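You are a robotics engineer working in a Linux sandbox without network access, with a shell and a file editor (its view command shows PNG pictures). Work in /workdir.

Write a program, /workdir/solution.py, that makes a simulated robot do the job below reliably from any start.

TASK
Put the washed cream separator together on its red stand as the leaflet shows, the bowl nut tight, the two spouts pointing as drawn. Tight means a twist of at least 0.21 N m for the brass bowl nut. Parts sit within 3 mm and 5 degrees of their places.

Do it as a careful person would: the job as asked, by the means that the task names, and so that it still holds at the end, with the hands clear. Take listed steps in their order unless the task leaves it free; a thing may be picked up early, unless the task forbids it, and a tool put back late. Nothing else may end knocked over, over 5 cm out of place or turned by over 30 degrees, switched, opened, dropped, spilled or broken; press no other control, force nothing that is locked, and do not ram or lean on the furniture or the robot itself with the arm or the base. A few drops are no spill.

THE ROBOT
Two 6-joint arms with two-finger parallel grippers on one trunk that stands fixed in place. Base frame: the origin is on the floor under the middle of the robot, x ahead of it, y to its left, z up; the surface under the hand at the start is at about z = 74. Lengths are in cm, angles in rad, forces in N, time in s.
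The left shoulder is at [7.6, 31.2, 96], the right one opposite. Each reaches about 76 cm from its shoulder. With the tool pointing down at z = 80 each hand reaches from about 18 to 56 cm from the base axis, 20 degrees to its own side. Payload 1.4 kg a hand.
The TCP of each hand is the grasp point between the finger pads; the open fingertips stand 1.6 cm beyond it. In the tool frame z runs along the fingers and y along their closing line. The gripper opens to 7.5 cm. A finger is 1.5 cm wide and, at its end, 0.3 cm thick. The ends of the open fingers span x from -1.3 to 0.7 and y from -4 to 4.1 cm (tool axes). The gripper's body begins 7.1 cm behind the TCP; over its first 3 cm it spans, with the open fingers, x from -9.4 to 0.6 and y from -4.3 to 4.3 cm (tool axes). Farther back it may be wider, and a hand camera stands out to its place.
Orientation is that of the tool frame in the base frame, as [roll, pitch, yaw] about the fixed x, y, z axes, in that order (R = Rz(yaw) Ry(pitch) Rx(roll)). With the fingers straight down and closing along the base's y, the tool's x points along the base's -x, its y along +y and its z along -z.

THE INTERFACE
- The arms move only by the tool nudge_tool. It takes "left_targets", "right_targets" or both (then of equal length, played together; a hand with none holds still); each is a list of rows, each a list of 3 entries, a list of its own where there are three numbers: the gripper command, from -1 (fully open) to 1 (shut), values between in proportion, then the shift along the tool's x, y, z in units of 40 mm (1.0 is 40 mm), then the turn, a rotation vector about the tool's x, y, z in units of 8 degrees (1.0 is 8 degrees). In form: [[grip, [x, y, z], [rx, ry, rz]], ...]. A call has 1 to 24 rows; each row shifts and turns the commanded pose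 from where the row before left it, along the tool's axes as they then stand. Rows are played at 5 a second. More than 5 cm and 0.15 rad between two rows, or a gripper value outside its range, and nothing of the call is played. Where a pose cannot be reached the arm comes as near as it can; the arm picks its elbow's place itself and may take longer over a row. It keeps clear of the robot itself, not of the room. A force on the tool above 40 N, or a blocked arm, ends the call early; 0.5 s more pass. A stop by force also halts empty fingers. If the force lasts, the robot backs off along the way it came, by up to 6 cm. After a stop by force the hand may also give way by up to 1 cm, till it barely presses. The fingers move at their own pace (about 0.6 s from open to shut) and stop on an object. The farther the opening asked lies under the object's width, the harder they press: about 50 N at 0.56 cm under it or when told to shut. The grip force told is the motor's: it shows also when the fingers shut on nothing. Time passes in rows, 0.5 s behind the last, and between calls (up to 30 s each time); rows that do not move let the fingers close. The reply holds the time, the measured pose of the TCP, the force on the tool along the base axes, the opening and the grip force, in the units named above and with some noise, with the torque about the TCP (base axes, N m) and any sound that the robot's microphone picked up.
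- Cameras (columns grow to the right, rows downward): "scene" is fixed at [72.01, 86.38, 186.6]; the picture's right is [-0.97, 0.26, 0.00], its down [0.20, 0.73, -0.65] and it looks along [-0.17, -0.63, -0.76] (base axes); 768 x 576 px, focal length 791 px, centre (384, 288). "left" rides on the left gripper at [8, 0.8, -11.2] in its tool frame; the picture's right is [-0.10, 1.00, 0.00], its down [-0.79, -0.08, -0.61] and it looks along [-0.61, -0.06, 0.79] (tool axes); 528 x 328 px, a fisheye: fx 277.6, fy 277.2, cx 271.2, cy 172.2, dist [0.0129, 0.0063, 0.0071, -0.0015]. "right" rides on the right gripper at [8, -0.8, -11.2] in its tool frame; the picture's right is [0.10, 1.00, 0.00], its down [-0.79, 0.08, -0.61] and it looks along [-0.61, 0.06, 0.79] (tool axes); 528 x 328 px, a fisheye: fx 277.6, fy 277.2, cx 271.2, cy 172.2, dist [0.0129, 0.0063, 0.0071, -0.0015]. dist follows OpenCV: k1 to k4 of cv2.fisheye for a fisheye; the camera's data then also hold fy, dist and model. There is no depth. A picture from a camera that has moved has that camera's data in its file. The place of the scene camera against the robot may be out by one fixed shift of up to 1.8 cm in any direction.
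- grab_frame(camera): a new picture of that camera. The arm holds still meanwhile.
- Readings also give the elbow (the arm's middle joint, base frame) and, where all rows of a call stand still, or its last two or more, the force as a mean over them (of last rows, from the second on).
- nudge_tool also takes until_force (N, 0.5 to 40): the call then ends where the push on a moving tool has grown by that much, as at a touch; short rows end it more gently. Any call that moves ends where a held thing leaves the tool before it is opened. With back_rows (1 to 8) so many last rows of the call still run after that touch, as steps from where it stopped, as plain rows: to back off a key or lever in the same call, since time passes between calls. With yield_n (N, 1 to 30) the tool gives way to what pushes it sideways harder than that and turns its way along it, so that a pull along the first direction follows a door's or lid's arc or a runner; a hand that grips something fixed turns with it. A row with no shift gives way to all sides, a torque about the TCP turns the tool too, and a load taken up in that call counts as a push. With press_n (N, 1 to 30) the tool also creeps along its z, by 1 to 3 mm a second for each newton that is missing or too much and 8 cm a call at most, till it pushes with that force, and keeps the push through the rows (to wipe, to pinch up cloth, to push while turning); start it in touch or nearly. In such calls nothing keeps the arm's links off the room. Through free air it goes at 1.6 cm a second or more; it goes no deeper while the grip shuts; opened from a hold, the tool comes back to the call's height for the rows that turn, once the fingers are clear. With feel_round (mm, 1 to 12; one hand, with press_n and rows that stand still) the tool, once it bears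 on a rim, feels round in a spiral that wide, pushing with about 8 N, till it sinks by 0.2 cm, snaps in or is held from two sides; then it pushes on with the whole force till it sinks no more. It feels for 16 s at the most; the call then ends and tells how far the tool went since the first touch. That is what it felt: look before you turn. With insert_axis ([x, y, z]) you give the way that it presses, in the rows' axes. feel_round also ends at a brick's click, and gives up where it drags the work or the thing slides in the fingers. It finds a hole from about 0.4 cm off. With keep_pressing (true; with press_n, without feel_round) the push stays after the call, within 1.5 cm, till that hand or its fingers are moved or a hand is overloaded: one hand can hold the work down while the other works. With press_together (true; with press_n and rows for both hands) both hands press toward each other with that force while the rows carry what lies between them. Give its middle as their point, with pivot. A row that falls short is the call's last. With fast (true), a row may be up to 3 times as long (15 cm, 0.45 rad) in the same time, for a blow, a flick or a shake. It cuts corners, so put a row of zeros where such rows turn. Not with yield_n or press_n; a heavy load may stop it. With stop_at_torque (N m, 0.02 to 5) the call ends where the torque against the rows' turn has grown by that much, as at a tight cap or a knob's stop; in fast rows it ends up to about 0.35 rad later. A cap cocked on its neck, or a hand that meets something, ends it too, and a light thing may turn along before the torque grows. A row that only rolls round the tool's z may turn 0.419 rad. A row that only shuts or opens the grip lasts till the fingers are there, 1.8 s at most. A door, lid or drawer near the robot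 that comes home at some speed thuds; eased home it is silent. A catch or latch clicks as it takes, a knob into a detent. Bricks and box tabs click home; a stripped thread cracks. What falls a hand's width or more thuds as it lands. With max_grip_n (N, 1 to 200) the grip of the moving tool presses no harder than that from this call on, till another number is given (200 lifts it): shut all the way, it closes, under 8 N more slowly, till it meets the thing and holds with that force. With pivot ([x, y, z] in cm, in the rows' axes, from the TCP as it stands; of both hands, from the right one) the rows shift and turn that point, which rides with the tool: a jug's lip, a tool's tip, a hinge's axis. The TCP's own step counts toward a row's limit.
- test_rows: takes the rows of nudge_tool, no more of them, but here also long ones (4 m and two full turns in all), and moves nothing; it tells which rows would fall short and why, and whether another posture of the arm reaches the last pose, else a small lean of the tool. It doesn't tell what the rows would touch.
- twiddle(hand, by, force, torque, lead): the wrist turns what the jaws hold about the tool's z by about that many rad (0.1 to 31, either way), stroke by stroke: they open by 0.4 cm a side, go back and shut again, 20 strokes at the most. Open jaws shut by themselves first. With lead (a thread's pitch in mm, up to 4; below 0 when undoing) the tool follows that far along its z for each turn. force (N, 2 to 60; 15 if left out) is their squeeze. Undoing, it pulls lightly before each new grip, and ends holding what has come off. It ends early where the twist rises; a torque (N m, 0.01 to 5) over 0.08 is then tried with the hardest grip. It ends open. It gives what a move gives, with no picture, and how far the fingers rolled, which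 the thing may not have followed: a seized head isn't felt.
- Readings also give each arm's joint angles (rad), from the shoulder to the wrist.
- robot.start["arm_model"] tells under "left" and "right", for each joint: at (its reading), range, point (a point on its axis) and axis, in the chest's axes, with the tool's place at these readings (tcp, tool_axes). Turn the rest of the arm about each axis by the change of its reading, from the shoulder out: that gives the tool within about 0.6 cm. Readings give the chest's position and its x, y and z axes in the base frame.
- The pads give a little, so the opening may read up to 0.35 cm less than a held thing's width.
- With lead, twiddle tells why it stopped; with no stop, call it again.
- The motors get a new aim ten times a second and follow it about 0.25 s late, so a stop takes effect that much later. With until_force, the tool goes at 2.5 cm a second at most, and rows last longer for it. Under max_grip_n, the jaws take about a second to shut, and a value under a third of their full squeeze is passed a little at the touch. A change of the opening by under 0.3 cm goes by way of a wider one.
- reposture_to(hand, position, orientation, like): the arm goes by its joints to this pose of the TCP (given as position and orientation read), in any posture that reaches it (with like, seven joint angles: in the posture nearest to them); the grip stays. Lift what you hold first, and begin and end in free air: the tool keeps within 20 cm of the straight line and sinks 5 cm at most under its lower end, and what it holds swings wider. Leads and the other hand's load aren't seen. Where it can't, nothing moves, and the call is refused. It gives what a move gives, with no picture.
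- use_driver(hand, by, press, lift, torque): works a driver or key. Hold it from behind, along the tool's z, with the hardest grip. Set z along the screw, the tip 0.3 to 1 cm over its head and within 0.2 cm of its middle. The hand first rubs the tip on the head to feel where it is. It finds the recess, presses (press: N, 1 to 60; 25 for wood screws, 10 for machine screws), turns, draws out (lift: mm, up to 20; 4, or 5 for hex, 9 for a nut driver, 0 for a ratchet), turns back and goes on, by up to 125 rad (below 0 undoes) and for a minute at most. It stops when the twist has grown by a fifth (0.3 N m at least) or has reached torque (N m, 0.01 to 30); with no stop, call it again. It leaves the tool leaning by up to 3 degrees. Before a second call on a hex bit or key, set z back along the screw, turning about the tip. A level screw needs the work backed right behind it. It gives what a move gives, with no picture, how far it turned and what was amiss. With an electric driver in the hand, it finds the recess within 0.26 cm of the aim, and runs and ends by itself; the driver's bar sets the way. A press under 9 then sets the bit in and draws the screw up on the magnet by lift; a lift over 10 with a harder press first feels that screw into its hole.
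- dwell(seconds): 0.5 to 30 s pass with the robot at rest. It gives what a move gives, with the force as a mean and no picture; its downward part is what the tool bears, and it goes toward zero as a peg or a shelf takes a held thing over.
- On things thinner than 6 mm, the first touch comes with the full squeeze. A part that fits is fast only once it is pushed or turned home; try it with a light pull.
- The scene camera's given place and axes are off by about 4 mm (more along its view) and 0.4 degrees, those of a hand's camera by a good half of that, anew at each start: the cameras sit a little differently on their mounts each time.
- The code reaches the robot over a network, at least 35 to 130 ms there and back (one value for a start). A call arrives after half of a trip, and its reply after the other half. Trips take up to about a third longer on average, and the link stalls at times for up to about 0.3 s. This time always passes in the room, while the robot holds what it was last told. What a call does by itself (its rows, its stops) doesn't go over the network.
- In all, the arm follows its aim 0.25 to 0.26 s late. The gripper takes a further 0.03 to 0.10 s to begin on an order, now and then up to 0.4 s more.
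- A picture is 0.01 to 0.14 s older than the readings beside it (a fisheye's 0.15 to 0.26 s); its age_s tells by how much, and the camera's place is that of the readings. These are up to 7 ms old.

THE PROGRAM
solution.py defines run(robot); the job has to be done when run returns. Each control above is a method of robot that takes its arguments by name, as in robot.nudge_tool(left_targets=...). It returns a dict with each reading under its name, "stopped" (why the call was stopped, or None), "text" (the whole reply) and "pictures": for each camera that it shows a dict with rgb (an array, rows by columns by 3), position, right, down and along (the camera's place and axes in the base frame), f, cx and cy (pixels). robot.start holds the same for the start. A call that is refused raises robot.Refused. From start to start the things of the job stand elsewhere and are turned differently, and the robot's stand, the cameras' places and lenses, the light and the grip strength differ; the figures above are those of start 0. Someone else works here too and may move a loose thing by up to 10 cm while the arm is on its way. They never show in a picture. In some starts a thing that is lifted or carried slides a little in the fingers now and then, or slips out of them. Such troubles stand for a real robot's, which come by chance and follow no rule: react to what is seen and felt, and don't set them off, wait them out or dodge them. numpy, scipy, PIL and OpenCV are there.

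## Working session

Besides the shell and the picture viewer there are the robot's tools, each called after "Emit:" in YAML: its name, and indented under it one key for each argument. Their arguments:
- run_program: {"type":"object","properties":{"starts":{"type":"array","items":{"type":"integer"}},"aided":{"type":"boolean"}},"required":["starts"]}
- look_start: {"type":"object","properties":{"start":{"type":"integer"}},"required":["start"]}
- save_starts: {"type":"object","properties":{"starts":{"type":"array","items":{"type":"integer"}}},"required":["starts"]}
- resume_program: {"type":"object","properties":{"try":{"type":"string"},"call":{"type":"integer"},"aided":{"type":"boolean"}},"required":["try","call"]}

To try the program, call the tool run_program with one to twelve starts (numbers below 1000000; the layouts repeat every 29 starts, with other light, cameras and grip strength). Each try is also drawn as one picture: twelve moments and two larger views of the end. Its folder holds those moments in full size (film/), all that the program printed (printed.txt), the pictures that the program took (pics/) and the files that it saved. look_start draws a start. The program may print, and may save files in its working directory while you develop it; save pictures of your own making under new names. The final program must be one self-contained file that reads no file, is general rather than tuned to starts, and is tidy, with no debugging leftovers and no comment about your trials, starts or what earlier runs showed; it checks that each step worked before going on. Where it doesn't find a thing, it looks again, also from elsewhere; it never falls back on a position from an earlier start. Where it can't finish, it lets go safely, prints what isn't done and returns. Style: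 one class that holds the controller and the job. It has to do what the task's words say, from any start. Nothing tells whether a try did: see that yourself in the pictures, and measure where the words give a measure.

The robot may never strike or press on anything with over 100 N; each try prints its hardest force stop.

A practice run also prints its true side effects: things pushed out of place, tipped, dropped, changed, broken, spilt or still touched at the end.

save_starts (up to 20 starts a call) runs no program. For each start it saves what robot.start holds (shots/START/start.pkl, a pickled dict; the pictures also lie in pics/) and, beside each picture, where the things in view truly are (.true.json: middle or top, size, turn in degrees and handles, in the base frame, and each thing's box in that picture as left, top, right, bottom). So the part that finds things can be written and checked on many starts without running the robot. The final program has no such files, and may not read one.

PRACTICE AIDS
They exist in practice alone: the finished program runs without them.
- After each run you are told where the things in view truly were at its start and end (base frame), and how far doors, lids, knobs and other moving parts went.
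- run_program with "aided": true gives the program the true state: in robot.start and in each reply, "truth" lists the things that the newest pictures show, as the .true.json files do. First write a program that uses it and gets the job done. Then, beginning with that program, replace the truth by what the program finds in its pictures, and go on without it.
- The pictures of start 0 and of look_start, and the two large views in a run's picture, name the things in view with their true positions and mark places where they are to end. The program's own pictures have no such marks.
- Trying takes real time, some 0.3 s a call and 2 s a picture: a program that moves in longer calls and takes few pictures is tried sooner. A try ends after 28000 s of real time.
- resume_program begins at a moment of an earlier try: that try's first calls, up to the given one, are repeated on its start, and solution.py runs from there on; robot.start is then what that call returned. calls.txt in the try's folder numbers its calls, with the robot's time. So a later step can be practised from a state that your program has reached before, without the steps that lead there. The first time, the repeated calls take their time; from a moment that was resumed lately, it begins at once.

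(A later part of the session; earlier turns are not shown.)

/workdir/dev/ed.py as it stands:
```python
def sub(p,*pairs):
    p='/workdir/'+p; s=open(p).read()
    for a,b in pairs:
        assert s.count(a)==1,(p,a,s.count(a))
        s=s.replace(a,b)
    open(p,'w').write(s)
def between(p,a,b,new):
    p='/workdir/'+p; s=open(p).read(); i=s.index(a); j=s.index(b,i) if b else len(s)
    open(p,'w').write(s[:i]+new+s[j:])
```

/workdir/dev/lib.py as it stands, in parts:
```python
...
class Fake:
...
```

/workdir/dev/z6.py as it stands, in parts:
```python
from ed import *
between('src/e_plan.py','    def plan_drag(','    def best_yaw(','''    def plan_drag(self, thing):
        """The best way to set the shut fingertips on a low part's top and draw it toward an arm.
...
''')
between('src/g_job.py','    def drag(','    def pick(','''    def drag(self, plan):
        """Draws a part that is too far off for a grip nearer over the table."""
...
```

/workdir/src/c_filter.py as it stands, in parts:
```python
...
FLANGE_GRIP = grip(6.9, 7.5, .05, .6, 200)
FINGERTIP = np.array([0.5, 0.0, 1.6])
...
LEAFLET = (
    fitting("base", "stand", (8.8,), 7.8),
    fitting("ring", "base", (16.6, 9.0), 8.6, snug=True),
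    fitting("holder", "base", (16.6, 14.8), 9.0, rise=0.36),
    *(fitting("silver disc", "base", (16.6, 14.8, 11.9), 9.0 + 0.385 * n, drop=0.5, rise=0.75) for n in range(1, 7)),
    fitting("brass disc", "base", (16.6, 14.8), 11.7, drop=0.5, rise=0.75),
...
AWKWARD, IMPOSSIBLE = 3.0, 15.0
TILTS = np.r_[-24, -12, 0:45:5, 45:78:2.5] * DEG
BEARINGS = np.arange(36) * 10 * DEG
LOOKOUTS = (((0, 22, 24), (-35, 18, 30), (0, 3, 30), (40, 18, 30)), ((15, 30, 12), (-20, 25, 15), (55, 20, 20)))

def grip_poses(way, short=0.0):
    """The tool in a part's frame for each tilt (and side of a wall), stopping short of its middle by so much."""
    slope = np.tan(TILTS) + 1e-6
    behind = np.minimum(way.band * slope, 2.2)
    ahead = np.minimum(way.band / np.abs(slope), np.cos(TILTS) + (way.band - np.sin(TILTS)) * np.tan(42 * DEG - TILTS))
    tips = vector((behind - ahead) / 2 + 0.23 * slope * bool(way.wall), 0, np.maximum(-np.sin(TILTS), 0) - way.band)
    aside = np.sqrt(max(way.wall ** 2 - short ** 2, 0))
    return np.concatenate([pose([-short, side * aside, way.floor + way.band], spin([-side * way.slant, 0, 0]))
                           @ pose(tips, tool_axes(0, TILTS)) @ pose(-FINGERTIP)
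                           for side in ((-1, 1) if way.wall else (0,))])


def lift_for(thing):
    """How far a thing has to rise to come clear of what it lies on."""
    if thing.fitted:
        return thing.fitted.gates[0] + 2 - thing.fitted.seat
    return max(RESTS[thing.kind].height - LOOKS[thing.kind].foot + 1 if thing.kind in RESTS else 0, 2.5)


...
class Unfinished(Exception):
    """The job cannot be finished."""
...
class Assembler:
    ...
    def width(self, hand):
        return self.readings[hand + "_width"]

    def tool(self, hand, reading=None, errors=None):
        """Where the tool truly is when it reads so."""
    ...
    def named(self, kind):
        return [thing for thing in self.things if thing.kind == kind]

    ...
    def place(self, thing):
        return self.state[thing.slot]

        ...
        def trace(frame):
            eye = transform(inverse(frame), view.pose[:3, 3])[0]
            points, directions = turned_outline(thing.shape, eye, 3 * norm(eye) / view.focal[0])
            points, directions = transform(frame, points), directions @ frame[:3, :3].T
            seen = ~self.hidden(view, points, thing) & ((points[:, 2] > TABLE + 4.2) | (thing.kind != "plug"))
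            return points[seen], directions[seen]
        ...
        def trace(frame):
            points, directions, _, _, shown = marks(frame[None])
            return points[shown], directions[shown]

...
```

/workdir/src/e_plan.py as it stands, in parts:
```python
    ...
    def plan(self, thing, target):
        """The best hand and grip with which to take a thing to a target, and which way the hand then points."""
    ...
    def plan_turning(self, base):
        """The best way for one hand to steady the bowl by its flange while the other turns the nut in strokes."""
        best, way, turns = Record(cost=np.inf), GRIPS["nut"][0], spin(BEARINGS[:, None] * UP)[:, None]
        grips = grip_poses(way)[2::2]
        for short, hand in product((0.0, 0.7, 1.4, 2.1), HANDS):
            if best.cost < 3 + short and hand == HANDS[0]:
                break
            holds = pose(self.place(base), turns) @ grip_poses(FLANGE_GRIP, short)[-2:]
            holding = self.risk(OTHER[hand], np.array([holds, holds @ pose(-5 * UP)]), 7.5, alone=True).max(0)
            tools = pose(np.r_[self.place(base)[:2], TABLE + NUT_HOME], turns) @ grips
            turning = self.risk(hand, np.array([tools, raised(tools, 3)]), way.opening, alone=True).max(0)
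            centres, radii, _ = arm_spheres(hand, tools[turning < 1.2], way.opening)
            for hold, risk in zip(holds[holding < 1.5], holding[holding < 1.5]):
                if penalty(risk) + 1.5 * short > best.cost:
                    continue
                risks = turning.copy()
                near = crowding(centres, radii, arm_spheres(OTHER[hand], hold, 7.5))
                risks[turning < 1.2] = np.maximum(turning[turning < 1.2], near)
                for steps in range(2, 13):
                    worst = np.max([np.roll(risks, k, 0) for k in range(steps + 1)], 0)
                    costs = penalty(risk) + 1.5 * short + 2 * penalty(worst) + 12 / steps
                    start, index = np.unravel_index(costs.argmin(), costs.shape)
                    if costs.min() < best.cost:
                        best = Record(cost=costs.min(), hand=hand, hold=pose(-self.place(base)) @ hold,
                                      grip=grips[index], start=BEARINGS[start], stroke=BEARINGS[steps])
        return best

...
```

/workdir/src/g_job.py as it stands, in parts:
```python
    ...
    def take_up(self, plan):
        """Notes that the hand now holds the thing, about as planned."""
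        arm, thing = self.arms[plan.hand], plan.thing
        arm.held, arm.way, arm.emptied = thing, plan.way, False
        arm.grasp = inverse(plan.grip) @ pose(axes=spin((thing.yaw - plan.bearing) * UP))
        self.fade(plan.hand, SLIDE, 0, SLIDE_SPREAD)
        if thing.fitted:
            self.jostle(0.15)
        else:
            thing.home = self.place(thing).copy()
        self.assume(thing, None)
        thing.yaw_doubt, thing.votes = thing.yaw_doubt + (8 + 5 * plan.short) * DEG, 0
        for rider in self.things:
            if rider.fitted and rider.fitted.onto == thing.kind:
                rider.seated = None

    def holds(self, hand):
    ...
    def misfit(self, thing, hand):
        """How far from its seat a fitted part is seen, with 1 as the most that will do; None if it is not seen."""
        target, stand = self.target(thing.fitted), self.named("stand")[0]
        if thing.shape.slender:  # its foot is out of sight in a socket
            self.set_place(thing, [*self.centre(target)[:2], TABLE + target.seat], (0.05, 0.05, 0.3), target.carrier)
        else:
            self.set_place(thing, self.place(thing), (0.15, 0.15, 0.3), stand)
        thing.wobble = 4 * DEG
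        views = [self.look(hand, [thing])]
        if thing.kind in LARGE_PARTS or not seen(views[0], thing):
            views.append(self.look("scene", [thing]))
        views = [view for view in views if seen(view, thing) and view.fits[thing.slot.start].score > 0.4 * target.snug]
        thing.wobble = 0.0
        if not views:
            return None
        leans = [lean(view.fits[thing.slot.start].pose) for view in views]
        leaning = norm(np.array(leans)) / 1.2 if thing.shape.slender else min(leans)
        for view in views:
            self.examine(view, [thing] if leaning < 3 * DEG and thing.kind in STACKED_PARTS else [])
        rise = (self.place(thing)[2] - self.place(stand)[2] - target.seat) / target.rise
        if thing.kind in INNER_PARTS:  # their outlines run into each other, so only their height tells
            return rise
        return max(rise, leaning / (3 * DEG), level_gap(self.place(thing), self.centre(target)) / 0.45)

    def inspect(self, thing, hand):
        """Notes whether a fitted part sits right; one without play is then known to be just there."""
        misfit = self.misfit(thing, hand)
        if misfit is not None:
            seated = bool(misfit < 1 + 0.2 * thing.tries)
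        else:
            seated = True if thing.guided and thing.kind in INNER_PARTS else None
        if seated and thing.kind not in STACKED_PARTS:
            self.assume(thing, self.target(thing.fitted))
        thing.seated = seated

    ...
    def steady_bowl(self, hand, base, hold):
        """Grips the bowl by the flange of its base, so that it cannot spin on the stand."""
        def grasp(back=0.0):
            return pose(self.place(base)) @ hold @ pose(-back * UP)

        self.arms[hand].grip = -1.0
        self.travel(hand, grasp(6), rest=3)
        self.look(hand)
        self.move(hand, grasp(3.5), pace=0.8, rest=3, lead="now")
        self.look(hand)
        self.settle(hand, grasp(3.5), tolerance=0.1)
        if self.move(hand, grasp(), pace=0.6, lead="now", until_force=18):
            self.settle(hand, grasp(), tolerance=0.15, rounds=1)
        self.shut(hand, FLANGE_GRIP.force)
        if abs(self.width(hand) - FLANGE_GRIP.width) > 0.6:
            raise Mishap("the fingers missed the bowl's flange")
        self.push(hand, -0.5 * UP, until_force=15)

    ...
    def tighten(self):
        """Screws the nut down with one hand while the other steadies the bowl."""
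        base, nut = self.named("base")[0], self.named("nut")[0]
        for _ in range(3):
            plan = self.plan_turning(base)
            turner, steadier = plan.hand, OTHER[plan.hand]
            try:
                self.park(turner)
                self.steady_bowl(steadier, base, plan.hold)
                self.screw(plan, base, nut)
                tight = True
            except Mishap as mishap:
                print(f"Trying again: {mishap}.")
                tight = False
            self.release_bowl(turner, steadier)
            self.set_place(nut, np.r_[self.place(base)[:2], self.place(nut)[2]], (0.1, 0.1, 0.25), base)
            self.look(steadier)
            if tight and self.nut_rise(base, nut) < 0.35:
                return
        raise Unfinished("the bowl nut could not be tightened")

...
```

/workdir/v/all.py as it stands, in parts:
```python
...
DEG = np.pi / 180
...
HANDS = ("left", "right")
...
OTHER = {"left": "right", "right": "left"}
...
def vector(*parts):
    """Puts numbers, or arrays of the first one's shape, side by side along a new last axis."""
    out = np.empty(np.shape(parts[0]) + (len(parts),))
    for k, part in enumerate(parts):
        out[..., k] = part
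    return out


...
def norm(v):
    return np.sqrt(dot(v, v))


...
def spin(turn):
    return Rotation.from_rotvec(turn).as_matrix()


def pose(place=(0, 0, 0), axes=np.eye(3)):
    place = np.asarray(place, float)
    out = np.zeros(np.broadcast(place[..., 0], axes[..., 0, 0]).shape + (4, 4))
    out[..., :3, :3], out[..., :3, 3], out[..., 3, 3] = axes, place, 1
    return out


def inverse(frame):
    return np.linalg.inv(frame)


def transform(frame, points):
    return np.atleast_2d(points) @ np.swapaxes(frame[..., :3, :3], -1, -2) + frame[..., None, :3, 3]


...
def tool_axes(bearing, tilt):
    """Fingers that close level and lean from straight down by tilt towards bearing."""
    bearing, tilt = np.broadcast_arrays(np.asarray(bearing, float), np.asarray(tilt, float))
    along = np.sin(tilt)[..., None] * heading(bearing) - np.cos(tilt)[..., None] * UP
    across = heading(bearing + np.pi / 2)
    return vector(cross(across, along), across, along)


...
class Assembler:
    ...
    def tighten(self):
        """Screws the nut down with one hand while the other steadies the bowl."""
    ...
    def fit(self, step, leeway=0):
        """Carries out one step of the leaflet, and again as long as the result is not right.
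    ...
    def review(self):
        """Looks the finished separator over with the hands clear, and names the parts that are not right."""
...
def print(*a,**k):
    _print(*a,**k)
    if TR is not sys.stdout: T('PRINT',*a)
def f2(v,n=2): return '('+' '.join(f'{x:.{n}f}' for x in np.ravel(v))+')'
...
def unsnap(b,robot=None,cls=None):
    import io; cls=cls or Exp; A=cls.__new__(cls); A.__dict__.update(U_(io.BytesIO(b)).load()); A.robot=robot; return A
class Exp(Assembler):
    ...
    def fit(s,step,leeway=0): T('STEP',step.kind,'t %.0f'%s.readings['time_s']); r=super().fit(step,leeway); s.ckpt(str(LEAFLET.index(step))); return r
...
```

```bash
cd /workdir; cat src/a_geom.py src/d_find.py; cd dev; cat mk.py k5.py exp.py z4.py ed.py; head -60 lib.py
```

```text
"""Puts the cream separator together on its red stand.

Every part is a turned shape of known profile. Its outline is fitted to the edges in the
pictures, and one Kalman filter holds the places of the parts together with the errors of
the arms and cameras. Lengths are in cm, angles in rad; poses are 4 x 4 matrices.
"""
from collections import Counter
from copy import copy
from functools import partial
from itertools import product
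from types import SimpleNamespace as Record

import cv2
import numpy as np
from scipy.spatial import ConvexHull
from scipy.spatial.distance import cdist
from scipy.spatial.transform import Rotation

UP = np.array([0.0, 0.0, 1.0])
DEG = np.pi / 180
TABLE = 74.0
HANDS = ("left", "right")
SIDE = {"left": 1, "right": -1}
OTHER = {"left": "right", "right": "left"}
SPOT_GRID = (60, 140)
SPOTS = np.mgrid[20:80, -80:60, TABLE:TABLE + 1].reshape(3, -1).T


# ---------------------------------------------------------------- poses

def vector(*parts):
    """Puts numbers, or arrays of the first one's shape, side by side along a new last axis."""
    out = np.empty(np.shape(parts[0]) + (len(parts),))
    for k, part in enumerate(parts):
        out[..., k] = part
    return out


def dot(a, b):
    return np.einsum("...i,...i", a, b)


def cross(a, b):
    x, y, z, u, v, w = a[..., 0], a[..., 1], a[..., 2], b[..., 0], b[..., 1], b[..., 2]
    return vector(y * w - z * v, z * u - x * w, x * v - y * u)


def norm(v):
    return np.sqrt(dot(v, v))


def unit(v):
    return v / (norm(v)[..., None] + 1e-12)


def wrap(angle):
    return (angle + np.pi) % (2 * np.pi) - np.pi


def heading(angle):
    """The level unit vector at this azimuth."""
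    return vector(np.cos(angle), np.sin(angle), 0)


def azimuth(v):
    return np.arctan2(v[..., 1], v[..., 0])


def spin(turn):
    return Rotation.from_rotvec(turn).as_matrix()


def pose(place=(0, 0, 0), axes=np.eye(3)):
    place = np.asarray(place, float)
    out = np.zeros(np.broadcast(place[..., 0], axes[..., 0, 0]).shape + (4, 4))
    out[..., :3, :3], out[..., :3, 3], out[..., 3, 3] = axes, place, 1
    return out


def inverse(frame):
    return np.linalg.inv(frame)


def transform(frame, points):
    return np.atleast_2d(points) @ np.swapaxes(frame[..., :3, :3], -1, -2) + frame[..., None, :3, 3]


def stepped(frame, step):
    """The pose shifted by step[:3] and turned about its own origin by step[3:]."""
    return pose(frame[..., :3, 3] + step[..., :3], spin(step[..., 3:]) @ frame[..., :3, :3])


def step_between(start, end):
    turn = Rotation.from_matrix(end[..., :3, :3] @ np.swapaxes(start[..., :3, :3], -1, -2))
    return np.concatenate([end[..., :3, 3] - start[..., :3, 3], turn.as_rotvec()], -1)


def raised(frame, height):
    return pose(height * UP) @ frame


def lean(frame):
    """The angle between a part's axis and the vertical."""
    return np.arccos(np.clip(frame[2, 2], -1, 1))


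def level_gap(a, b):
    return norm((a - b)[..., :2])


def gap_to_spheres(points, centres, radii):
    """How far each point is from the nearest of these spheres, up to 9 cm."""
    low, high = centres.min(0) - np.max(radii), centres.max(0) + np.max(radii)
    gaps = np.full(points.shape[:-1], 9.0)
    near = norm(points - np.clip(points, low, high)) < 9
    gaps[near] = (cdist(points[near], centres) - radii).min(1, initial=9)
    return gaps


def line(start, end):
    """Closely spaced poses along the straight way between two poses."""
    return stepped(start, np.linspace(0, 1, 25)[:, None] * step_between(start, end))


def leg_length(leg):
    """The length of a way, with a turn of one radian counting as 12 cm."""
    steps = step_between(leg[:-1], leg[1:])
    return norm(steps * [1, 1, 1, 12, 12, 12]).sum()


def bearing_of(tool):
    return azimuth(tool[..., :3, 1]) - np.pi / 2


def tool_axes(bearing, tilt):
    """Fingers that close level and lean from straight down by tilt towards bearing."""
    bearing, tilt = np.broadcast_arrays(np.asarray(bearing, float), np.asarray(tilt, float))
    along = np.sin(tilt)[..., None] * heading(bearing) - np.cos(tilt)[..., None] * UP
    across = heading(bearing + np.pi / 2)
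    return vector(cross(across, along), across, along)


# ---------------------------------------------------------------- the arms

SHOULDER, UPPER_ARM, FOREARM, WRIST, HAND, TCP_OFFSET = 2.0, 26.4, 25.23, 7.38, 16.64, 4.42
JOINT_LOW = np.array([-2.55, -1.53, 0.0, -1.295, -1.53, -2.059])
JOINT_HIGH = np.array([2.55, 2.05, 2.81, 1.776, 1.53, 2.059])
JOINT_LEVERS = np.array([45, 40, 30, 22, 18, 10])
# How the joints go together to draw the hand in, and the bend that keeps the elbow from snapping through.
BEND, LEAST_BEND = np.array([0, -0.5, 1, -0.5, 0, 0]), 0.28


def arm_base(hand):
    return np.array([6.0, 30.0 * SIDE[hand], 96.0])


def joints_for(hand, tool):
    """Swing, shoulder, elbow, wrist pitch, wrist yaw and roll for a pose, and the spare reach."""
    x, z = tool[..., :3, 0], tool[..., :3, 2]
    knuckle = tool[..., :3, 3] - TCP_OFFSET * x - HAND * z - arm_base(hand)
    swing = azimuth(knuckle)
    out, across = heading(swing), heading(swing + np.pi / 2)
    pitch = wrap(np.arctan2(dot(z, out), z[..., 2]) - 2) + 2
    reach = np.hypot(knuckle[..., 0], knuckle[..., 1]) - SHOULDER - WRIST * np.sin(pitch)
    rise = knuckle[..., 2] - WRIST * np.cos(pitch)
    span = np.hypot(reach, rise)
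    elbow = np.arccos(np.clip((span ** 2 - UPPER_ARM ** 2 - FOREARM ** 2) / (2 * UPPER_ARM * FOREARM), -1, 1))
    shoulder = np.arctan2(reach, rise) - np.arctan2(FOREARM * np.sin(elbow), UPPER_ARM + FOREARM * np.cos(elbow))
    unrolled = np.cos(pitch)[..., None] * out - np.sin(pitch)[..., None] * UP
    roll = np.arctan2(dot(x, cross(z, unrolled)), dot(x, unrolled))
    yaw = np.arcsin(np.clip(dot(z, across), -1, 1))
    return vector(swing, shoulder, elbow, pitch - shoulder - elbow, yaw, roll), UPPER_ARM + FOREARM - span


def arm_chain(hand, joints):
    """The tool's pose, and the places of shoulder, elbow, wrist and knuckle."""
    out, across = heading(joints[..., 0]), heading(joints[..., 0] + np.pi / 2)
    places, slope = [arm_base(hand) + SHOULDER * out], 0
    for k, length in enumerate((UPPER_ARM, FOREARM, WRIST)):
        slope = slope + joints[..., k + 1, None]
        link = np.sin(slope) * out + np.cos(slope) * UP
        places.append(places[-1] + length * link)
    yaw, roll = joints[..., 4:5], joints[..., 5:6]
    z = np.cos(yaw) * link + np.sin(yaw) * across
    unrolled = cross(across, link)
    x = np.cos(roll) * unrolled + np.sin(roll) * cross(z, unrolled)
    return pose(places[-1] + HAND * z + TCP_OFFSET * x, vector(x, cross(z, x), z)), places


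def joint_errors(hand, joints, errors):
    """How far the joints stand from their readings.

    errors holds six fixed offsets, six rates of sag under the arm's weight, and a shift of the
    tool. The joints' share of that shift grows as the elbow straightens.
    """
    tool, (shoulder, elbow, wrist, knuckle) = arm_chain(hand, joints)
    masses = [(1.2, (shoulder + elbow) / 2), (0.9, (elbow + wrist) / 2), (0.4, knuckle),
              (0.7, knuckle + 7 * tool[..., :3, 2])]
    across = heading(joints[..., 0] + np.pi / 2)
    axes = [across, across, across, cross(across, unit(knuckle - wrist))]
    loads = np.zeros(joints.shape)
    for k, (hinge, axis) in enumerate(zip((shoulder, elbow, wrist, knuckle), axes)):
        lever = sum(mass * (centre - hinge) for mass, centre in masses[k:])
        loads[..., k + 1] = dot(cross(lever, -0.0981 * UP), axis)
    share = wrap(joints_for(hand, pose(1e-3 * errors[..., 12:15]) @ tool)[0] - joints) / 1e-3
    share -= share[..., 2:3] / (1 + (joints[..., 2:3] / 0.09) ** 2) * BEND
    return errors[..., :6] + errors[..., 6:12] * loads + share


# The finger's cross-sections as (z, x of its back, thickness), and the hand behind it as spheres.
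FINGER_SECTIONS = ((1.45, -.5, .3), (.7, -1.2, .4), (-.2, -2, .55), (-1.2, -3, .8), (-2.3, -4, 1.1),
                   (-3.3, -5.1, 1.5), (-4.4, -6.7, 2), (-6, -9.6, 2.7))
PALM_SPHERES = ([(x, y, -7.5, 1.6) for x in (-8, -5.6, -3.2, -.8) for y in (-3, 0, 3)]
                + [(-4.4, 0, z, 3.2) for z in (-10.5, -13.5, -16.6)] + [(-8, 0, -9.6, 1.9)]
                + [(x, 0, -11.6, 1.1) for x in (0, 2, 4, 6)])
HAND_CAMERA, ARM_RADIUS = np.array([8, 0, -11.6]), 4.5
PLATFORM = np.array([(-8, -43.5, 60), (17.8, 43.5, 87.5)])


def arm_spheres(hand, tool, opening):
    """Centres and radii of spheres that fill fingers, hand, camera, wrist and arm, and which are fingers."""
    fingers = [(x, side * (opening + thick) / 2, z, thick / 2) for z, back, thick in FINGER_SECTIONS for side in (-1, 1)
               for x in np.linspace(0.55 - thick / 2, back + thick / 2, round((0.55 - back) / max(thick, 0.8)) + 1)]
    spheres = np.array(fingers + PALM_SPHERES + [(*HAND_CAMERA + [0, 0.8 * SIDE[hand], 0], 1.7)])
    joints = joints_for(hand, tool)[0]
    shoulder, elbow, wrist, knuckle = arm_chain(hand, joints)[1]
    motor = knuckle - 6.3 * cross(heading(joints[..., 0] + np.pi / 2), unit(knuckle - wrist))
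    links = ([motor] + [wrist + share * (elbow - wrist) for share in np.linspace(0, 1, 6)]
             + [elbow + share * (shoulder - elbow) for share in np.linspace(0.2, 0.8, 4)])
    centres = np.concatenate([transform(tool, spheres[:, :3]), np.stack(links, -2)], -2)
    radii = np.r_[spheres[:, 3], [ARM_RADIUS] * len(links)]
    return centres, radii, np.arange(len(radii)) < len(fingers)


def sweep(hand, start, end):
    """Closely spaced poses along the way between two poses that follows the arm's swing."""
    base, ends = arm_base(hand), np.array([start, end])
    swings = azimuth(ends[:, :3, 3] - base)
    bearings = swings + wrap(bearing_of(ends) - swings)
    shares = np.linspace(0, 1, 25)
    places = transform(pose(axes=spin(-swings[:, None] * UP)), (ends[:, :3, 3] - base)[:, None])[:, 0]
    path = line(*pose(places, spin(-bearings[:, None] * UP) @ ends[:, :3, :3]))
    swung, turned = (spin(np.interp(shares, (0, 1), angles)[:, None] * UP) for angles in (swings, bearings))
    return pose(base + (swung @ path[:, :3, 3:])[..., 0], turned @ path[:, :3, :3])


def closeness(gap, least, ample):
    """0 for an ample gap, 1 for the least one that will do, and more below that."""
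    return np.maximum((ample - gap) / (ample - least), 0)


def crowding(centres, radii, other_arm):
    """How close each set of spheres comes to the other arm."""
    places, sizes, _ = other_arm
    return closeness(gap_to_spheres(centres, places, sizes) - radii, 0.5, 4).max(-1, initial=0)


def penalty(risk):
    return risk ** 2 + 20 * np.maximum(risk - 1, 0)

    # ------------------------------------------------------------ finding things

    def discover(self, view, kind, place):
        """Adds a thing that this view shows at this place; it shares the doubt about that camera."""
        self.locate(view)
        thing = self.add_thing(kind, place, (0.4, 0.4, 0.03))
        ray = place - view.pose[:3, 3]
        slopes = (np.outer(ray / ray[2], UP) - np.eye(3)) @ self.camera_slopes(view, place)[:3]
        slopes[:, thing.slot] = np.eye(3)
        self.spread[thing.slot] = slopes @ self.spread
        self.spread[:, thing.slot] = self.spread @ slopes.T
        return thing

    def agreement(self, views, source, kind, place):
        """How much all the views that show this place look like a thing of this kind standing there."""
        shape, total, weight = SHAPES[kind], 0.2, 0.5
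        nearby = place + np.mgrid[-0.6:0.7:0.15, -0.6:0.7:0.15, :1].reshape(3, -1).T
        for view in views:
            if view is source or (any(view.found.values()) and any(source.found.values())):
                shown = 1 - self.hidden(view, place + surface_points(shape, 30) + 0.1 * UP, None).mean()
                sharpness = view.focal[0] / norm(place - view.pose[:3, 3])
                share = np.clip(4 * shown - 2.4, 0, 1) * np.clip(sharpness / 2 - 1.4, 0, 1)
                if share > 0:
                    total += share * likeness(view, colour_map(view, LOOKS[kind].colour), shape, nearby).max()
                    weight += share
        return total / weight

    def is_free(self, kind, near, places):
        free = level_gap(places, places if near is None else near) < 16
        for other in self.standing():
            free &= level_gap(places, self.place(other)) > SHAPES[kind].radius + other.shape.radius - 0.6
        return free

    def missing(self, kind):
        return NEEDED[kind] - len(self.named(kind))

    def search(self, views, kinds=LOOKS, least=0.58, near=None):
        """Adds the missing things that these views show, anywhere or within reach of a shove from near."""
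        finds = []
        for view in views:
            for other in views:
                self.locate(other)
            for kind in filter(self.missing, kinds):
                for foot in {LOOKS[kind].foot} if near is None else {LOOKS[kind].foot, 0}:
                    places = likely_places(view, kind, foot, partial(self.is_free, kind, near))
                    finds += [(self.agreement(views, view, kind, find.place), kind, view, find.place)
                              for find in places[:2 * self.missing(kind) + 3] if find.merit > least]
            # Plain cases are settled at once; doubtful ones wait for all the views.
            sure = least if view is views[-1] else 0.76
            for merit, kind, source, place in sorted(finds, key=lambda find: -find[0]):
                if merit > sure and self.missing(kind) and self.is_free(kind, near, place):
                    thing = self.discover(source, kind, place)
                    for other in sorted(views, key=lambda other: other is not source):
                        self.examine(other, [thing])

    def note_bare_table(self, view):
        pixels = project(view, SPOTS)
        green = sample(colour_map(view, "table"), pixels[None])[0] > 0.5
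        self.bare_table |= green & ~self.behind_robot(view, SPOTS)

    def look_round(self, lookouts):
        """Pictures from each hand, at these swings from the stand's direction, tilts and stand-offs."""
        views = []
        for hand in HANDS:
            stands = [self.place(stand) for stand in self.named("stand")] or [np.array([48.0, 0, TABLE])]
            way = stands[0] - arm_base(hand)
            for swing, tilt, standoff in lookouts:
                swing = max(azimuth(way) * SIDE[hand] + swing * DEG, -65 * DEG)
                goal = self.around(hand, swing, np.clip(np.hypot(*way[:2]) - standoff, 27, 45), 101, tilt * DEG)
                if self.risk(hand, goal[None], 7.5)[0] < 0.9:
                    self.travel(hand, goal, rest=3)
                    views.append(self.look(hand))
            self.park(hand)
        return views

    def survey(self):
        """Finds the stand and the parts."""
        views = [self.take_view("scene", self.robot.start["pictures"]["scene"])]
        for hand in HANDS:
            self.park(hand)
        views.append(self.look("scene"))
        self.search(views, ["stand"])
        self.search(views, ["chamber", "yellow spout", "float"], least=0.7)
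        views += self.look_round(LOOKOUTS[0])
        self.search(views)
        for view in views:
            self.note_bare_table(view)
        self.loose("stand")

    def find_again(self, view, thing):
        """Searches for a thing that this view missed, and for any neighbours that went with it."""
        views, near = [view, self.look("scene")], self.place(thing).copy()
        for other in self.standing():
            sightings = [seen(each, other) for each in views]
            if other is thing or (False in sightings and True not in sightings and not other.fitted):
                self.forget(other)
        self.search(views, near=near)

    def approach(self, point, standoff=12):
        """Points the hand that gets there best at a place, so that its camera sees it from close by."""
        standoffs, tilts = standoff + np.array([0, 8, 16])[:, None, None], np.arange(-20, 56, 10) * DEG
        tools = pose(point, tool_axes(BEARINGS[:, None], tilts)) @ pose(-standoffs[..., None] * UP)
        wishes = 0.05 * standoffs + 0.4 * np.abs(tilts)
        costs = np.array([penalty(self.risk(hand, tools, 7.5, carrying=None, alone=True)) + wishes
                          + 0.3 * wrap(bearing_of(tools) - azimuth(point - arm_base(hand))) ** 2
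                          + 0.01 * level_gap(self.tool(hand)[:3, 3], point) for hand in HANDS])
        side, *best = np.unravel_index(costs.argmin(), costs.shape)
        hand = HANDS[side]
        self.park(OTHER[hand])
        self.arms[hand].grip = -1.0
        self.travel(hand, tools[tuple(best)], rest=3)
        return hand

    def look_near(self, place):
        """Searches for missing things round a place."""
        for hand in HANDS:
            self.park(hand)
        self.search([self.look("scene"), self.look(self.approach(place, 22))], near=place)

    def loose(self, kind):
        """The things of this kind that are still to be fitted; looks from elsewhere until there is one."""
        for lookouts in (None, *LOOKOUTS):
            if lookouts:
                self.search(self.look_round(lookouts) + [self.look("scene")], least=0.5)
            if self.waiting(kind):
                return self.waiting(kind)
        raise Unfinished(f"the {kind} is nowhere to be seen")
import sys,glob,base64
s=''.join(open(f).read() for f in sorted(glob.glob('/workdir/src/[a-m]_*.py')))+open('/workdir/dev/exp.py').read()+open(sys.argv[1]).read()
if len(sys.argv)>2:
    f=glob.glob(sys.argv[2])[0]; n=int(f[:-4].split('_')[-1]); print(f,'call',n); s+=f"\nCK={base64.b64encode(open(f,'rb').read())!r}\nCKN={n}\n"
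else: s+="\nCK=None\n"
open('/workdir/solution.py','w').write(s); compile(s,'s','exec')
def job(A):
    A.run(); A.focus=None; A.look('scene'); st=A.place(A.named('stand')[0])
    for t in A.things: T('END',A.versus(t),f2(A.place(t)-st))

import pickle, time, base64, os, sys, traceback, resource
CAP=2700
np.set_printoptions(suppress=True,linewidth=220,precision=2)
NAMES={'bowl base':'base','black sealing ring':'ring','disc holder':'holder','bowl hood':'hood','white milk spout':'white spout','yellow cream spout':'yellow spout','blue float chamber':'chamber','orange float':'float','milk tank':'tank','brass bowl nut':'nut','black tank stopper':'plug'}
def truth_list(T):
    out=[]
    for t in (T['things'] if isinstance(T,dict) else T):
        if 'foot_top_z' not in t or 'yaw' not in t or 'centre' not in t: continue
        p=np.array(t['centre'][:2]+t['foot_top_z'][:1]); a=np.radians(t['yaw'])
        if 'spout' in t['name']: p-=2.85*heading(a)
        out.append((NAMES.get(t['name'],t['name']),p,a,t))
    return out
TR=open('trace.txt','w',buffering=1)
def T(*a): _print(*a,file=TR)
import builtins; _print=builtins.print
def print(*a,**k):
    _print(*a,**k)
    if TR is not sys.stdout: T('PRINT',*a)
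def f2(v,n=2): return '('+' '.join(f'{x:.{n}f}' for x in np.ravel(v))+')'
class Rec:
    def __init__(s,r): s.r=r; s.start=r.start; s.count=0; s.f=open('log.pkl','wb'); pickle.dump(('start',{},r.start,None),s.f); s.Refused=r.Refused; s.A=None; s.n0=0; s.truth=[]; s.views=[]
    def __getattr__(s,n):
        def f(**k):
            snap=s.A.snap() if n=='grab_frame' and s.A else None
            r=getattr(s.r,n)(**k); pickle.dump((n,k,r,snap),s.f); s.f.flush(); s.count+=1
            if r.get('time_s',0)>CAP: raise SystemError('time cap')
            if n=='grab_frame': s.truth=truth_list(r.get('truth',[]))
            return r
        return f
def _slim(o):
    return Record(**{k:v for k,v in vars(o).items() if k!='shape'})
class P_(pickle.Pickler):
    def persistent_id(s,o):
        if isinstance(o,Record) and hasattr(o,'gaps'):
            for k,v in SHAPES.items():
                if v is o: return ('S',k)
            for k,v in RESTS.items():
                if v is o: return ('R',k)
class U_(pickle.Unpickler):
    def persistent_load(s,i): return (SHAPES if i[0]=='S' else RESTS)[i[1]]
def unsnap(b,robot=None,cls=None):
    import io; cls=cls or Exp; A=cls.__new__(cls); A.__dict__.update(U_(io.BytesIO(b)).load()); A.robot=robot; return A
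class Exp(Assembler):
    def snap(s):
        import io; b=io.BytesIO(); P_(b).dump({k:v for k,v in s.__dict__.items() if k not in('robot','readings')}|{'readings':{k:v for k,v in s.readings.items() if k!='pictures'}}); return b.getvalue()
    def n(s): return s.robot.n0+s.robot.count
    def ckpt(s,tag): open(f'ck_{tag}_{s.n()}.pkl','wb').write(s.snap()); T('CK',tag,s.n())
    def true_of(s,t):
        p=s.thing_pose(t)[:3,3]; c=[x for x in s.robot.truth if x[0]==t.kind]
        return min(c,key=lambda x:np.linalg.norm(x[1]-p)) if c else None
    def versus(s,t):
        F=s.thing_pose(t); x=s.true_of(t); o=f'{t.kind}{f2(F[:3,3])}'
        if lean(F)>.001: o+=f' lean{lean(F)/DEG:.1f}'
        if t.kind in('stand',*PIPES): o+=f' yaw{azimuth(F[:3,0])/DEG:.1f}±{t.yaw_doubt/DEG:.1f}'
        if x: o+=f' TRUE{f2(x[1]-F[:3,3])} tilt{x[3]["tilt"]}'+(f' yaw{x[3]["yaw"]}' if t.kind in (*PIPES,'nut') else '')
        if t.kind=='nut': o+=''.join(f' base{f2(b[1],1)} t{b[3]["tilt"]} y{b[3]["yaw"]}' for b in s.robot.truth if b[0]=='base')
        return o
    def note(s,h): 
        r=s.readings; return f"F{f2(r[h+'_wrist_force'],0)} Tz{r[h+'_ft_torque'][2]}/{r[OTHER[h]+'_ft_torque'][2]} w{r[h+'_width']} g{r[h+'_grip_force']} "+' '.join(l[:150] for l in r['text'].split('\n') if not l.startswith(('left_','right_','chest','time','left j','right j','stops so','truth','left j','right j')))
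    def move(s,h,*legs,**k):
        ok=super().move(h,*legs,**k); g=legs[-1] if legs[-1].ndim==2 else legs[-1][-1]; e=s.miss(h,g)
        T(s.n(),' ',h[0],sys._getframe(1).f_code.co_name,f2(g[:3,3],1),'miss',f2(e[:3]),f2(e[3:]/DEG,1),s.note(h)); return ok
    def shut(s,h,f): super().shut(h,f); T(s.n(),' ',h[0],'shut',s.note(h))
    def open_to(s,h,w): super().open_to(h,w); T(s.n(),' ',h[0],'open',s.note(h))
    def route(s,h,a,b):
        t=time.time(); r=super().route(h,a,b); T('    route risk %.2f legs %d top %.0f %.1fs'%(r.risk,len(r.legs),max(l[:,2,3].max() for l in r.legs),time.time()-t)); return r
    def plan(s,t,target):
        t0=time.time(); p=super().plan(t,target)
        if p.cost<1e9 and not getattr(s,'quiet',0): T('PLAN',t.kind,p.hand,'cost %.2f tilt %.0f askew %.0f floor %.1f'%(p.cost,np.arccos(-p.grip[2,2])/DEG,wrap(p.bearing-azimuth(s.place(t)-arm_base(p.hand)))/DEG,p.way.floor),f2(p.approach[:3,3],1),'%.1fs'%(time.time()-t0))
        return p
    def plan_turning(s,b):
        t0=time.time(); p=super().plan_turning(b); az=lambda h:azimuth(s.place(b)-arm_base(h)); s.focus=s.named('nut')[0]
        T('TURNPLAN cost %.1f turner %s tilt %.0f from %.0f by %.0f | hold tilt %.0f askew %.0f back %.1f'%(p.cost,p.hand,np.arccos(-p.grip[2,2])/DEG,wrap(p.start-az(p.hand))/DEG,p.stroke/DEG,np.arccos(-p.hold[2,2])/DEG,wrap(bearing_of(p.hold)-az(OTHER[p.hand]))/DEG,np.hypot(*p.hold[:2,3])),'%.1fs'%(time.time()-t0)); return p
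    def pick(s,p,l): s.focus=p.thing; T('PICK',p.thing.kind,'lift %.2f'%l); super().pick(p,l)
    def misfit(s,t,h):
        s.focus=t; n=s.n(); m=super().misfit(t,h); o=s.place(t)-s.place(s.named('stand')[0])
        T('MISFIT',t.kind,m if m is None else '%.2f'%m,f2(o-t.fitted.seat*UP),'lean',f2([lean(v.fits[t.slot.start].pose)/DEG for v in s.robot.views[n-s.n():] if seen(v,t)],1),s.versus(t)); return m
    def lower(s,h,target,aside):
        r=super().lower(h,target,aside); T('LOWER',target.kind,r,aside); return r
    def off_centre(s,t):
        e=super().off_centre(t)
        if t.kind in STACKED_PARTS: T('OFF %.2f'%e,s.versus(t),'stand',f2(s.place(s.named('stand')[0])))
        return e
    def drag(s,p): s.focus=p.thing; s.dragged=1; T('DRAG',p.hand,'risk %.2f tilt %.0f'%(p.risk,np.arccos(-p.tool[2,2])/DEG)); super().drag(p)
    def pointing_error(s,t):
        e=super().pointing_error(t); st=s.named('stand')[0]
        if t.kind in PIPES: T('POINT %.1f stand %.1f±%.1f'%(e/DEG,st.yaw/DEG,st.yaw_doubt/DEG),s.versus(t))
        return e
    def fit(s,step,leeway=0): T('STEP',step.kind,'t %.0f'%s.readings['time_s']); r=super().fit(step,leeway); s.ckpt(str(LEAFLET.index(step))); return r
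    def plan_relay(s,t,step,later,spots):
        if not spots: return super().plan_relay(t,step,later,spots)
        t0=time.time(); s.quiet=True; later.quiet=True; r=super().plan_relay(t,step,later,spots); s.quiet=False; later.quiet=False
        T('RELAY',t.kind,len(spots),'cost %.1f'%r.cost,f2(r.target.spot,0) if r.cost<1e9 else '','%.0fs'%(time.time()-t0)); return r
    def look(s,c,also=()):
        t0=time.time(); v=super().look(c,also); s.robot.views=s.robot.views[-3:]+[v]; sc=lambda t:('%.2f'%v.fits[t.slot.start].score if v.fits.get(t.slot.start) else '-')
        f=getattr(s,'focus',None)
        T(s.n(),'LOOK',c,'ok',sum(x is True for x in v.found.values()),'lost',[t.kind+sc(t) for t in s.things if seen(v,t) is False],*([seen(v,f),sc(f),s.versus(f)] if f else []))
        return v
def run(robot):
    R=Rec(robot)
    if CK:
        A=unsnap(base64.b64decode(CK),R); R.n0=CKN; A.readings=robot.start
    else: A=Exp(R)
    R.A=A; t0=time.time()
    try: job(A)
    except Exception: e=traceback.format_exc(); T(e); print(e[-400:])
    finally: R.f.close(); print('calls',A.n(),'real %.0f'%(time.time()-t0),'cpu %.0f'%time.process_time(),'MB',resource.getrusage(0).ru_maxrss//1024)
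from lib import *
A=unsnap(open(glob.glob('../runs/036_start18/ck_11_*')[0],'rb').read(),None,Assembler); place=A.place(A.named('base')[0]); hand='left'
print(place,level_gap(place,arm_base(hand)),A.state[STATE[hand]][:15]/np.r_[[DEG]*6,[1]*9])
b=azimuth(place-arm_base(hand))
for name,z,op,shorts in (('flange',8.3,7.5,(0,.7,1.4,2)),('hood',11.5,7.5,(-.5,0,.7,1.4)),('nut',16.6,4.4,(-.5,0,.5))):
  for short in shorts:
    ask,tilt=np.mgrid[-10:11:2.5,70:105:1].reshape(2,-1)
    tools=pose(np.r_[place[:2],74+z]-short*heading(b+ask*DEG),tool_axes(b+ask*DEG,tilt*DEG))@pose(-FINGERTIP*[0,0,1])
    r=A.risk(hand,np.array([tools,tools@pose(-5*UP)]),op,alone=True).max(0); i=r.argmin(); tool=tools[i]
    j,sp=A.joints(hand,tool,rounds=4); c,rr,f=arm_spheres(hand,tool,op); g=A.gaps(c)-rr
    print(name,short,ask[i],tilt[i],'risk %.2f'%r[i],j,'spare %.2f'%sp,'finger %.2f body %.2f'%(g[f].min(),g[~f].min()),np.flatnonzero(~f)[g[~f].argmin()]-f.sum())
print([(p[1]) for p in A.all_rests()])
L=getlog('036_start18')
i=[i for i,x in enumerate(L) if x[0]=='grab_frame'][-1]; B=at_view('036_start18',i)[0]
p=B.place(B.named('base')[0]); print(p,level_gap(p,arm_base(hand)),B.state[STATE[hand]][:15]/np.r_[[DEG]*6,[1]*9])
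print(L[351][2]['left_position'],L[351][2]['left_joint angles'],L[353][2]['left_position'],L[353][2]['left_joint angles'])
cv2.imwrite('../v/z18.png',np.vstack([cv2.resize(bright(L[i][2]['pictures']['scene']['rgb']),(1056,792)),np.hstack([bright(L[k][2]['pictures']['left']['rgb']) for k in (352,354)])]))
def sub(p,*pairs):
    p='/workdir/'+p; s=open(p).read()
    for a,b in pairs:
        assert s.count(a)==1,(p,a,s.count(a))
        s=s.replace(a,b)
    open(p,'w').write(s)
def between(p,a,b,new):
    p='/workdir/'+p; s=open(p).read(); i=s.index(a); j=s.index(b,i) if b else len(s)
    open(p,'w').write(s[:i]+new+s[j:])
import pickle,json,glob,sys,time,os
sys.path.insert(0,'/workdir/dev')
from mont import mont
_s=''.join(open(f).read() for f in sorted(glob.glob('/workdir/src/[a-m]_*.py')))+open('/workdir/dev/exp.py').read().replace("open('trace.txt','w',buffering=1)","sys.stdout")
open('/workdir/v/all.py','w').write(_s)
exec(compile(_s,'/workdir/v/all.py','exec'))
def shot_truth(s):
    out=[]
    for f in glob.glob(f'/workdir/shots/{s}/pics/*.true.json'):
        for t in truth_list(json.load(open(f))['things']):
            if not any(o[0]==t[0] and np.linalg.norm(o[1]-t[1])<1 for o in out): out.append(t[:3])
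    return out
def overlay(A,view,sc=2,gam=.7,things=None):
    im=cv2.resize((255*(view.rgb[...,::-1]/255.)**gam).astype(np.uint8),None,fx=sc,fy=sc,interpolation=cv2.INTER_CUBIC)
    for t in things or A.things:
        P,_=A.tracer(view,t)(A.thing_pose(t))
        for u in np.round((project(view,P)+.5)*sc-.5).astype(int): im[u[1],u[0]]=(255,0,255)
    return im
def rundir(run): return glob.glob(f'/workdir/runs/{run}' if '_' in run else f'/workdir/runs/{run}*')[0]
_L={}
def getlog(run):
    if run not in _L:
        _L.clear(); f=open(rundir(run)+'/log.pkl','rb'); L=pickle.load(f)
        if not isinstance(L,list):
            L=[L]
            try:
                while 1: L.append(pickle.load(f))
            except Exception: pass
        _L[run]=L
    return _L[run]
class Fake:
    n0=0; count=0; truth=[]; views=[]
    def __init__(s,r): s.r=r; s.truth=truth_list(r.get('truth',[]))
    def grab_frame(s,camera): return s.r
def at_view(run,i,cls=None):
    n,k,r,snap=getlog(run)[i]; return unsnap(snap,Fake(r),cls or Assembler),k['camera']
def replay_views(run):
    for i,(n,k,r,snap) in enumerate(getlog(run)):
        if n=='grab_frame' and snap: yield (i,*at_view(run,i))
def bright(im,g=.6): return (255*(im[...,::-1]/255.)**g).astype(np.uint8)
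```

```bash
cd /workdir/dev; cat > e1.py <<'E'
from ed import *
sub('src/g_job.py',
("                rider.seated = None\n","                rider.seated, rider.tries = None, 0\n"),
("leaning = norm(np.array(leans)) / 1.2 if thing.shape.slender else min(leans)","leaning = np.prod(leans) ** (1 / len(leans)) if thing.shape.slender else min(leans)"),
("seated = bool(misfit < 1 + 0.2 * thing.tries)","seated = bool(misfit < 1 + (0.07 if thing.shape.slender else 0.2) * thing.tries)"),
("""        if abs(self.width(hand) - FLANGE_GRIP.width) > 0.6:
""","""        short = np.clip(transform(inverse(self.tool(hand)), self.place(base))[0, 2] - FINGERTIP[2], 0, 2.2)
        if not np.sqrt(FLANGE_GRIP.width ** 2 - 4 * short ** 2) - 0.6 < self.width(hand) < FLANGE_GRIP.width + 0.6:
"""),
("""            turner, steadier = plan.hand, OTHER[plan.hand]
""","""            if plan.cost > 2 * IMPOSSIBLE:
                raise Unfinished("the two hands cannot both reach the bowl")
            turner, steadier = plan.hand, OTHER[plan.hand]
"""))
between('src/c_filter.py','def grip_poses','def lift_for','''def grip_poses(way, short=0.0, tilts=TILTS):
    """The tool in a part's frame for each tilt (and side of a wall), stopping short of its middle by so much."""
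    slope = np.tan(tilts) + 1e-6
    behind = np.minimum(way.band * slope, 2.2)
    ahead = np.minimum(way.band / np.abs(slope), np.cos(tilts) + (way.band - np.sin(tilts)) * np.tan(42 * DEG - tilts))
    tips = vector((behind - ahead) / 2 + 0.23 * slope * bool(way.wall), 0, np.maximum(-np.sin(tilts), 0) - way.band)
    aside = np.sqrt(max(way.wall ** 2 - short ** 2, 0))
    return np.concatenate([pose([-short, side * aside, way.floor + way.band], spin([-side * way.slant, 0, 0]))
                           @ pose(tips, tool_axes(0, tilts)) @ pose(-FINGERTIP)
                           for side in ((-1, 1) if way.wall else (0,))])


''')
sub('src/c_filter.py',("BEARINGS = np","FLAT_TILTS = np.array([75, 77.5, 79, 80, 81, 82]) * DEG\nBEARINGS = np"))
sub('src/e_plan.py',("product((0.0, 0.7, 1.4, 2.1), HANDS)","product((0.0, 0.7, 1.4, 2.1, 2.5, 2.9), HANDS)"),("grip_poses(FLANGE_GRIP, short)[-2:]","grip_poses(FLANGE_GRIP, short, FLAT_TILTS)"))
E
python e1.py; cat > z5.py <<'E'
from lib import *
for f in sorted(glob.glob('../runs/036_start*/ck_11_*')):
    A=unsnap(open(f,'rb').read(),Fake({}),Exp); b=A.named('base')[0]; print(f,f2(A.place(b),0),end=' '); A.plan_turning(b)
    print('    was',[l for l in open(os.path.dirname(f)+'/trace.txt') if l.startswith('TURNPLAN')][0].strip())
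E
python z5.py
```

```text
../runs/036_start13/ck_11_362.pkl (58 8 82) TURNPLAN cost 3.3 turner left tilt 40 from 33 by 70 | hold tilt 80 askew 44 back 0.4 0.6s
    was TURNPLAN cost 3.6 turner left tilt 40 from 33 by 80 | hold tilt 78 askew 44 back 0.4 0.2s
../runs/036_start18/ck_11_341.pkl (43 -40 82) TURNPLAN cost 8.1 turner right tilt 10 from 84 by 120 | hold tilt 80 askew 2 back 3.3 0.6s
    was TURNPLAN cost 96.8 turner left tilt 78 from 12 by 20 | hold tilt 75 askew 34 back 0.4 0.2s
../runs/036_start20/ck_11_380.pkl (48 2 82) TURNPLAN cost 2.2 turner left tilt 30 from 44 by 110 | hold tilt 79 askew 62 back 0.4 1.0s
    was TURNPLAN cost 2.3 turner left tilt 52 from 4 by 70 | hold tilt 78 askew 62 back 0.4 0.5s
../runs/036_start22/ck_11_347.pkl (48 -7 82) TURNPLAN cost 2.3 turner right tilt 30 from 71 by 120 | hold tilt 79 askew -59 back 0.4 1.0s
    was TURNPLAN cost 2.3 turner right tilt 52 from 71 by 70 | hold tilt 78 askew -59 back 0.4 0.3s
../runs/036_start23/ck_11_377.pkl (48 -2 82) TURNPLAN cost 2.4 turner right tilt 30 from 56 by 100 | hold tilt 79 askew -52 back 0.4 0.7s
    was TURNPLAN cost 2.5 turner right tilt 52 from 66 by 70 | hold tilt 78 askew -62 back 0.4 0.6s
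../runs/036_start24/ck_11_391.pkl (54 3 82) TURNPLAN cost 2.7 turner left tilt 58 from 9 by 70 | hold tilt 80 askew 65 back 0.4 0.6s
    was TURNPLAN cost 2.7 turner left tilt 58 from -1 by 60 | hold tilt 78 askew 65 back 0.4 0.3s
../runs/036_start25/ck_11_321.pkl (48 -2 82) TURNPLAN cost 2.3 turner right tilt 30 from 56 by 100 | hold tilt 79 askew -63 back 0.4 0.9s
    was TURNPLAN cost 2.3 turner right tilt 52 from 66 by 70 | hold tilt 78 askew -63 back 0.4 0.4s
../runs/036_start27/ck_11_333.pkl (48 8 82) TURNPLAN cost 2.1 turner left tilt 30 from 48 by 120 | hold tilt 80 askew 68 back 0.4 0.9s
    was TURNPLAN cost 2.3 turner left tilt 52 from 8 by 80 | hold tilt 78 askew 68 back 0.4 0.4s
../runs/036_start46/ck_11_356.pkl (54 2 82) TURNPLAN cost 2.9 turner right tilt 68 from 56 by 60 | hold tilt 79 askew -59 back 0.4 0.7s
    was TURNPLAN cost 3.0 turner right tilt 68 from 56 by 60 | hold tilt 78 askew -59 back 0.4 0.3s
../runs/036_start58/ck_11_375.pkl (47 -7 82) TURNPLAN cost 2.6 turner right tilt 10 from 61 by 90 | hold tilt 79 askew 23 back 0.4 0.7s
    was TURNPLAN cost 2.7 turner right tilt 63 from 71 by 80 | hold tilt 75 askew -67 back 0.4 0.4s
../runs/036_start60/ck_11_345.pkl (53 -17 82) TURNPLAN cost 2.3 turner right tilt 20 from 55 by 120 | hold tilt 79 askew -44 back 0.4 0.5s
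    was TURNPLAN cost 2.5 turner right tilt 20 from 55 by 120 | hold tilt 78 askew -44 back 0.4 0.3s
../runs/036_start62/ck_11_354.pkl (48 -2 82) TURNPLAN cost 2.3 turner left tilt 52 from 7 by 70 | hold tilt 79 askew 66 back 0.4 0.8s
    was TURNPLAN cost 2.3 turner left tilt 52 from 7 by 70 | hold tilt 78 askew 66 back 0.4 0.4s
```

```bash
cd /workdir/dev; cat > e1.py <<'E'
from ed import *
sub('src/c_filter.py',("FLAT_TILTS = np.array([75, 77.5, 79, 80, 81, 82]) * DEG\n",""))
sub('src/e_plan.py',("""            holds = pose(self.place(base), turns) @ grip_poses(FLANGE_GRIP, short, FLAT_TILTS)
""","""            tilts = np.r_[75, 77.5:78 + 2 * short] * DEG  # a flatter hand reaches farther
            holds = pose(self.place(base), turns) @ grip_poses(FLANGE_GRIP, short, tilts)
"""))
E
python e1.py; python z5.py; cat > k20.py <<'E'
def job(A):
    A.tighten()
    for s in LEAFLET[12:]: A.fit(s)
    for _ in range(3):
        if all([A.fit(step, leeway=2) for step in LEAFLET[-2:]]): break
    print(A.review())
E
python mk.py k20.py '../runs/036_start18/ck_11_*'
```

```text
../runs/036_start13/ck_11_362.pkl (58 8 82) TURNPLAN cost 3.6 turner left tilt 40 from 33 by 80 | hold tilt 78 askew 44 back 0.4 0.2s
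    was TURNPLAN cost 3.6 turner left tilt 40 from 33 by 80 | hold tilt 78 askew 44 back 0.4 0.2s
../runs/036_start18/ck_11_341.pkl (43 -40 82) TURNPLAN cost 8.4 turner right tilt 10 from 84 by 120 | hold tilt 80 askew 2 back 3.3 0.5s
    was TURNPLAN cost 96.8 turner left tilt 78 from 12 by 20 | hold tilt 75 askew 34 back 0.4 0.2s
../runs/036_start20/ck_11_380.pkl (48 2 82) TURNPLAN cost 2.3 turner left tilt 52 from 4 by 70 | hold tilt 78 askew 62 back 0.4 0.4s
    was TURNPLAN cost 2.3 turner left tilt 52 from 4 by 70 | hold tilt 78 askew 62 back 0.4 0.5s
../runs/036_start22/ck_11_347.pkl (48 -7 82) TURNPLAN cost 2.3 turner right tilt 52 from 71 by 70 | hold tilt 78 askew -59 back 0.4 0.3s
    was TURNPLAN cost 2.3 turner right tilt 52 from 71 by 70 | hold tilt 78 askew -59 back 0.4 0.3s
../runs/036_start23/ck_11_377.pkl (48 -2 82) TURNPLAN cost 2.5 turner right tilt 52 from 66 by 70 | hold tilt 78 askew -62 back 0.4 0.3s
    was TURNPLAN cost 2.5 turner right tilt 52 from 66 by 70 | hold tilt 78 askew -62 back 0.4 0.6s
../runs/036_start24/ck_11_391.pkl (54 3 82) TURNPLAN cost 2.7 turner left tilt 58 from -1 by 60 | hold tilt 78 askew 65 back 0.4 0.2s
    was TURNPLAN cost 2.7 turner left tilt 58 from -1 by 60 | hold tilt 78 askew 65 back 0.4 0.3s
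../runs/036_start25/ck_11_321.pkl (48 -2 82) TURNPLAN cost 2.3 turner right tilt 52 from 66 by 70 | hold tilt 78 askew -63 back 0.4 0.4s
    was TURNPLAN cost 2.3 turner right tilt 52 from 66 by 70 | hold tilt 78 askew -63 back 0.4 0.4s
../runs/036_start27/ck_11_333.pkl (48 8 82) TURNPLAN cost 2.3 turner left tilt 52 from 8 by 80 | hold tilt 78 askew 68 back 0.4 0.4s
    was TURNPLAN cost 2.3 turner left tilt 52 from 8 by 80 | hold tilt 78 askew 68 back 0.4 0.4s
../runs/036_start46/ck_11_356.pkl (54 2 82) TURNPLAN cost 3.0 turner right tilt 68 from 56 by 60 | hold tilt 78 askew -59 back 0.4 0.3s
    was TURNPLAN cost 3.0 turner right tilt 68 from 56 by 60 | hold tilt 78 askew -59 back 0.4 0.3s
../runs/036_start58/ck_11_375.pkl (47 -7 82) TURNPLAN cost 2.7 turner right tilt 63 from 71 by 80 | hold tilt 75 askew -67 back 0.4 0.3s
    was TURNPLAN cost 2.7 turner right tilt 63 from 71 by 80 | hold tilt 75 askew -67 back 0.4 0.4s
../runs/036_start60/ck_11_345.pkl (53 -17 82) TURNPLAN cost 2.5 turner right tilt 20 from 55 by 120 | hold tilt 78 askew -44 back 0.4 0.2s
    was TURNPLAN cost 2.5 turner right tilt 20 from 55 by 120 | hold tilt 78 askew -44 back 0.4 0.3s
../runs/036_start62/ck_11_354.pkl (48 -2 82) TURNPLAN cost 2.3 turner left tilt 52 from 7 by 70 | hold tilt 78 askew 66 back 0.4 0.3s
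    was TURNPLAN cost 2.3 turner left tilt 52 from 7 by 70 | hold tilt 78 askew 66 back 0.4 0.4s
../runs/036_start18/ck_11_341.pkl call 341
```

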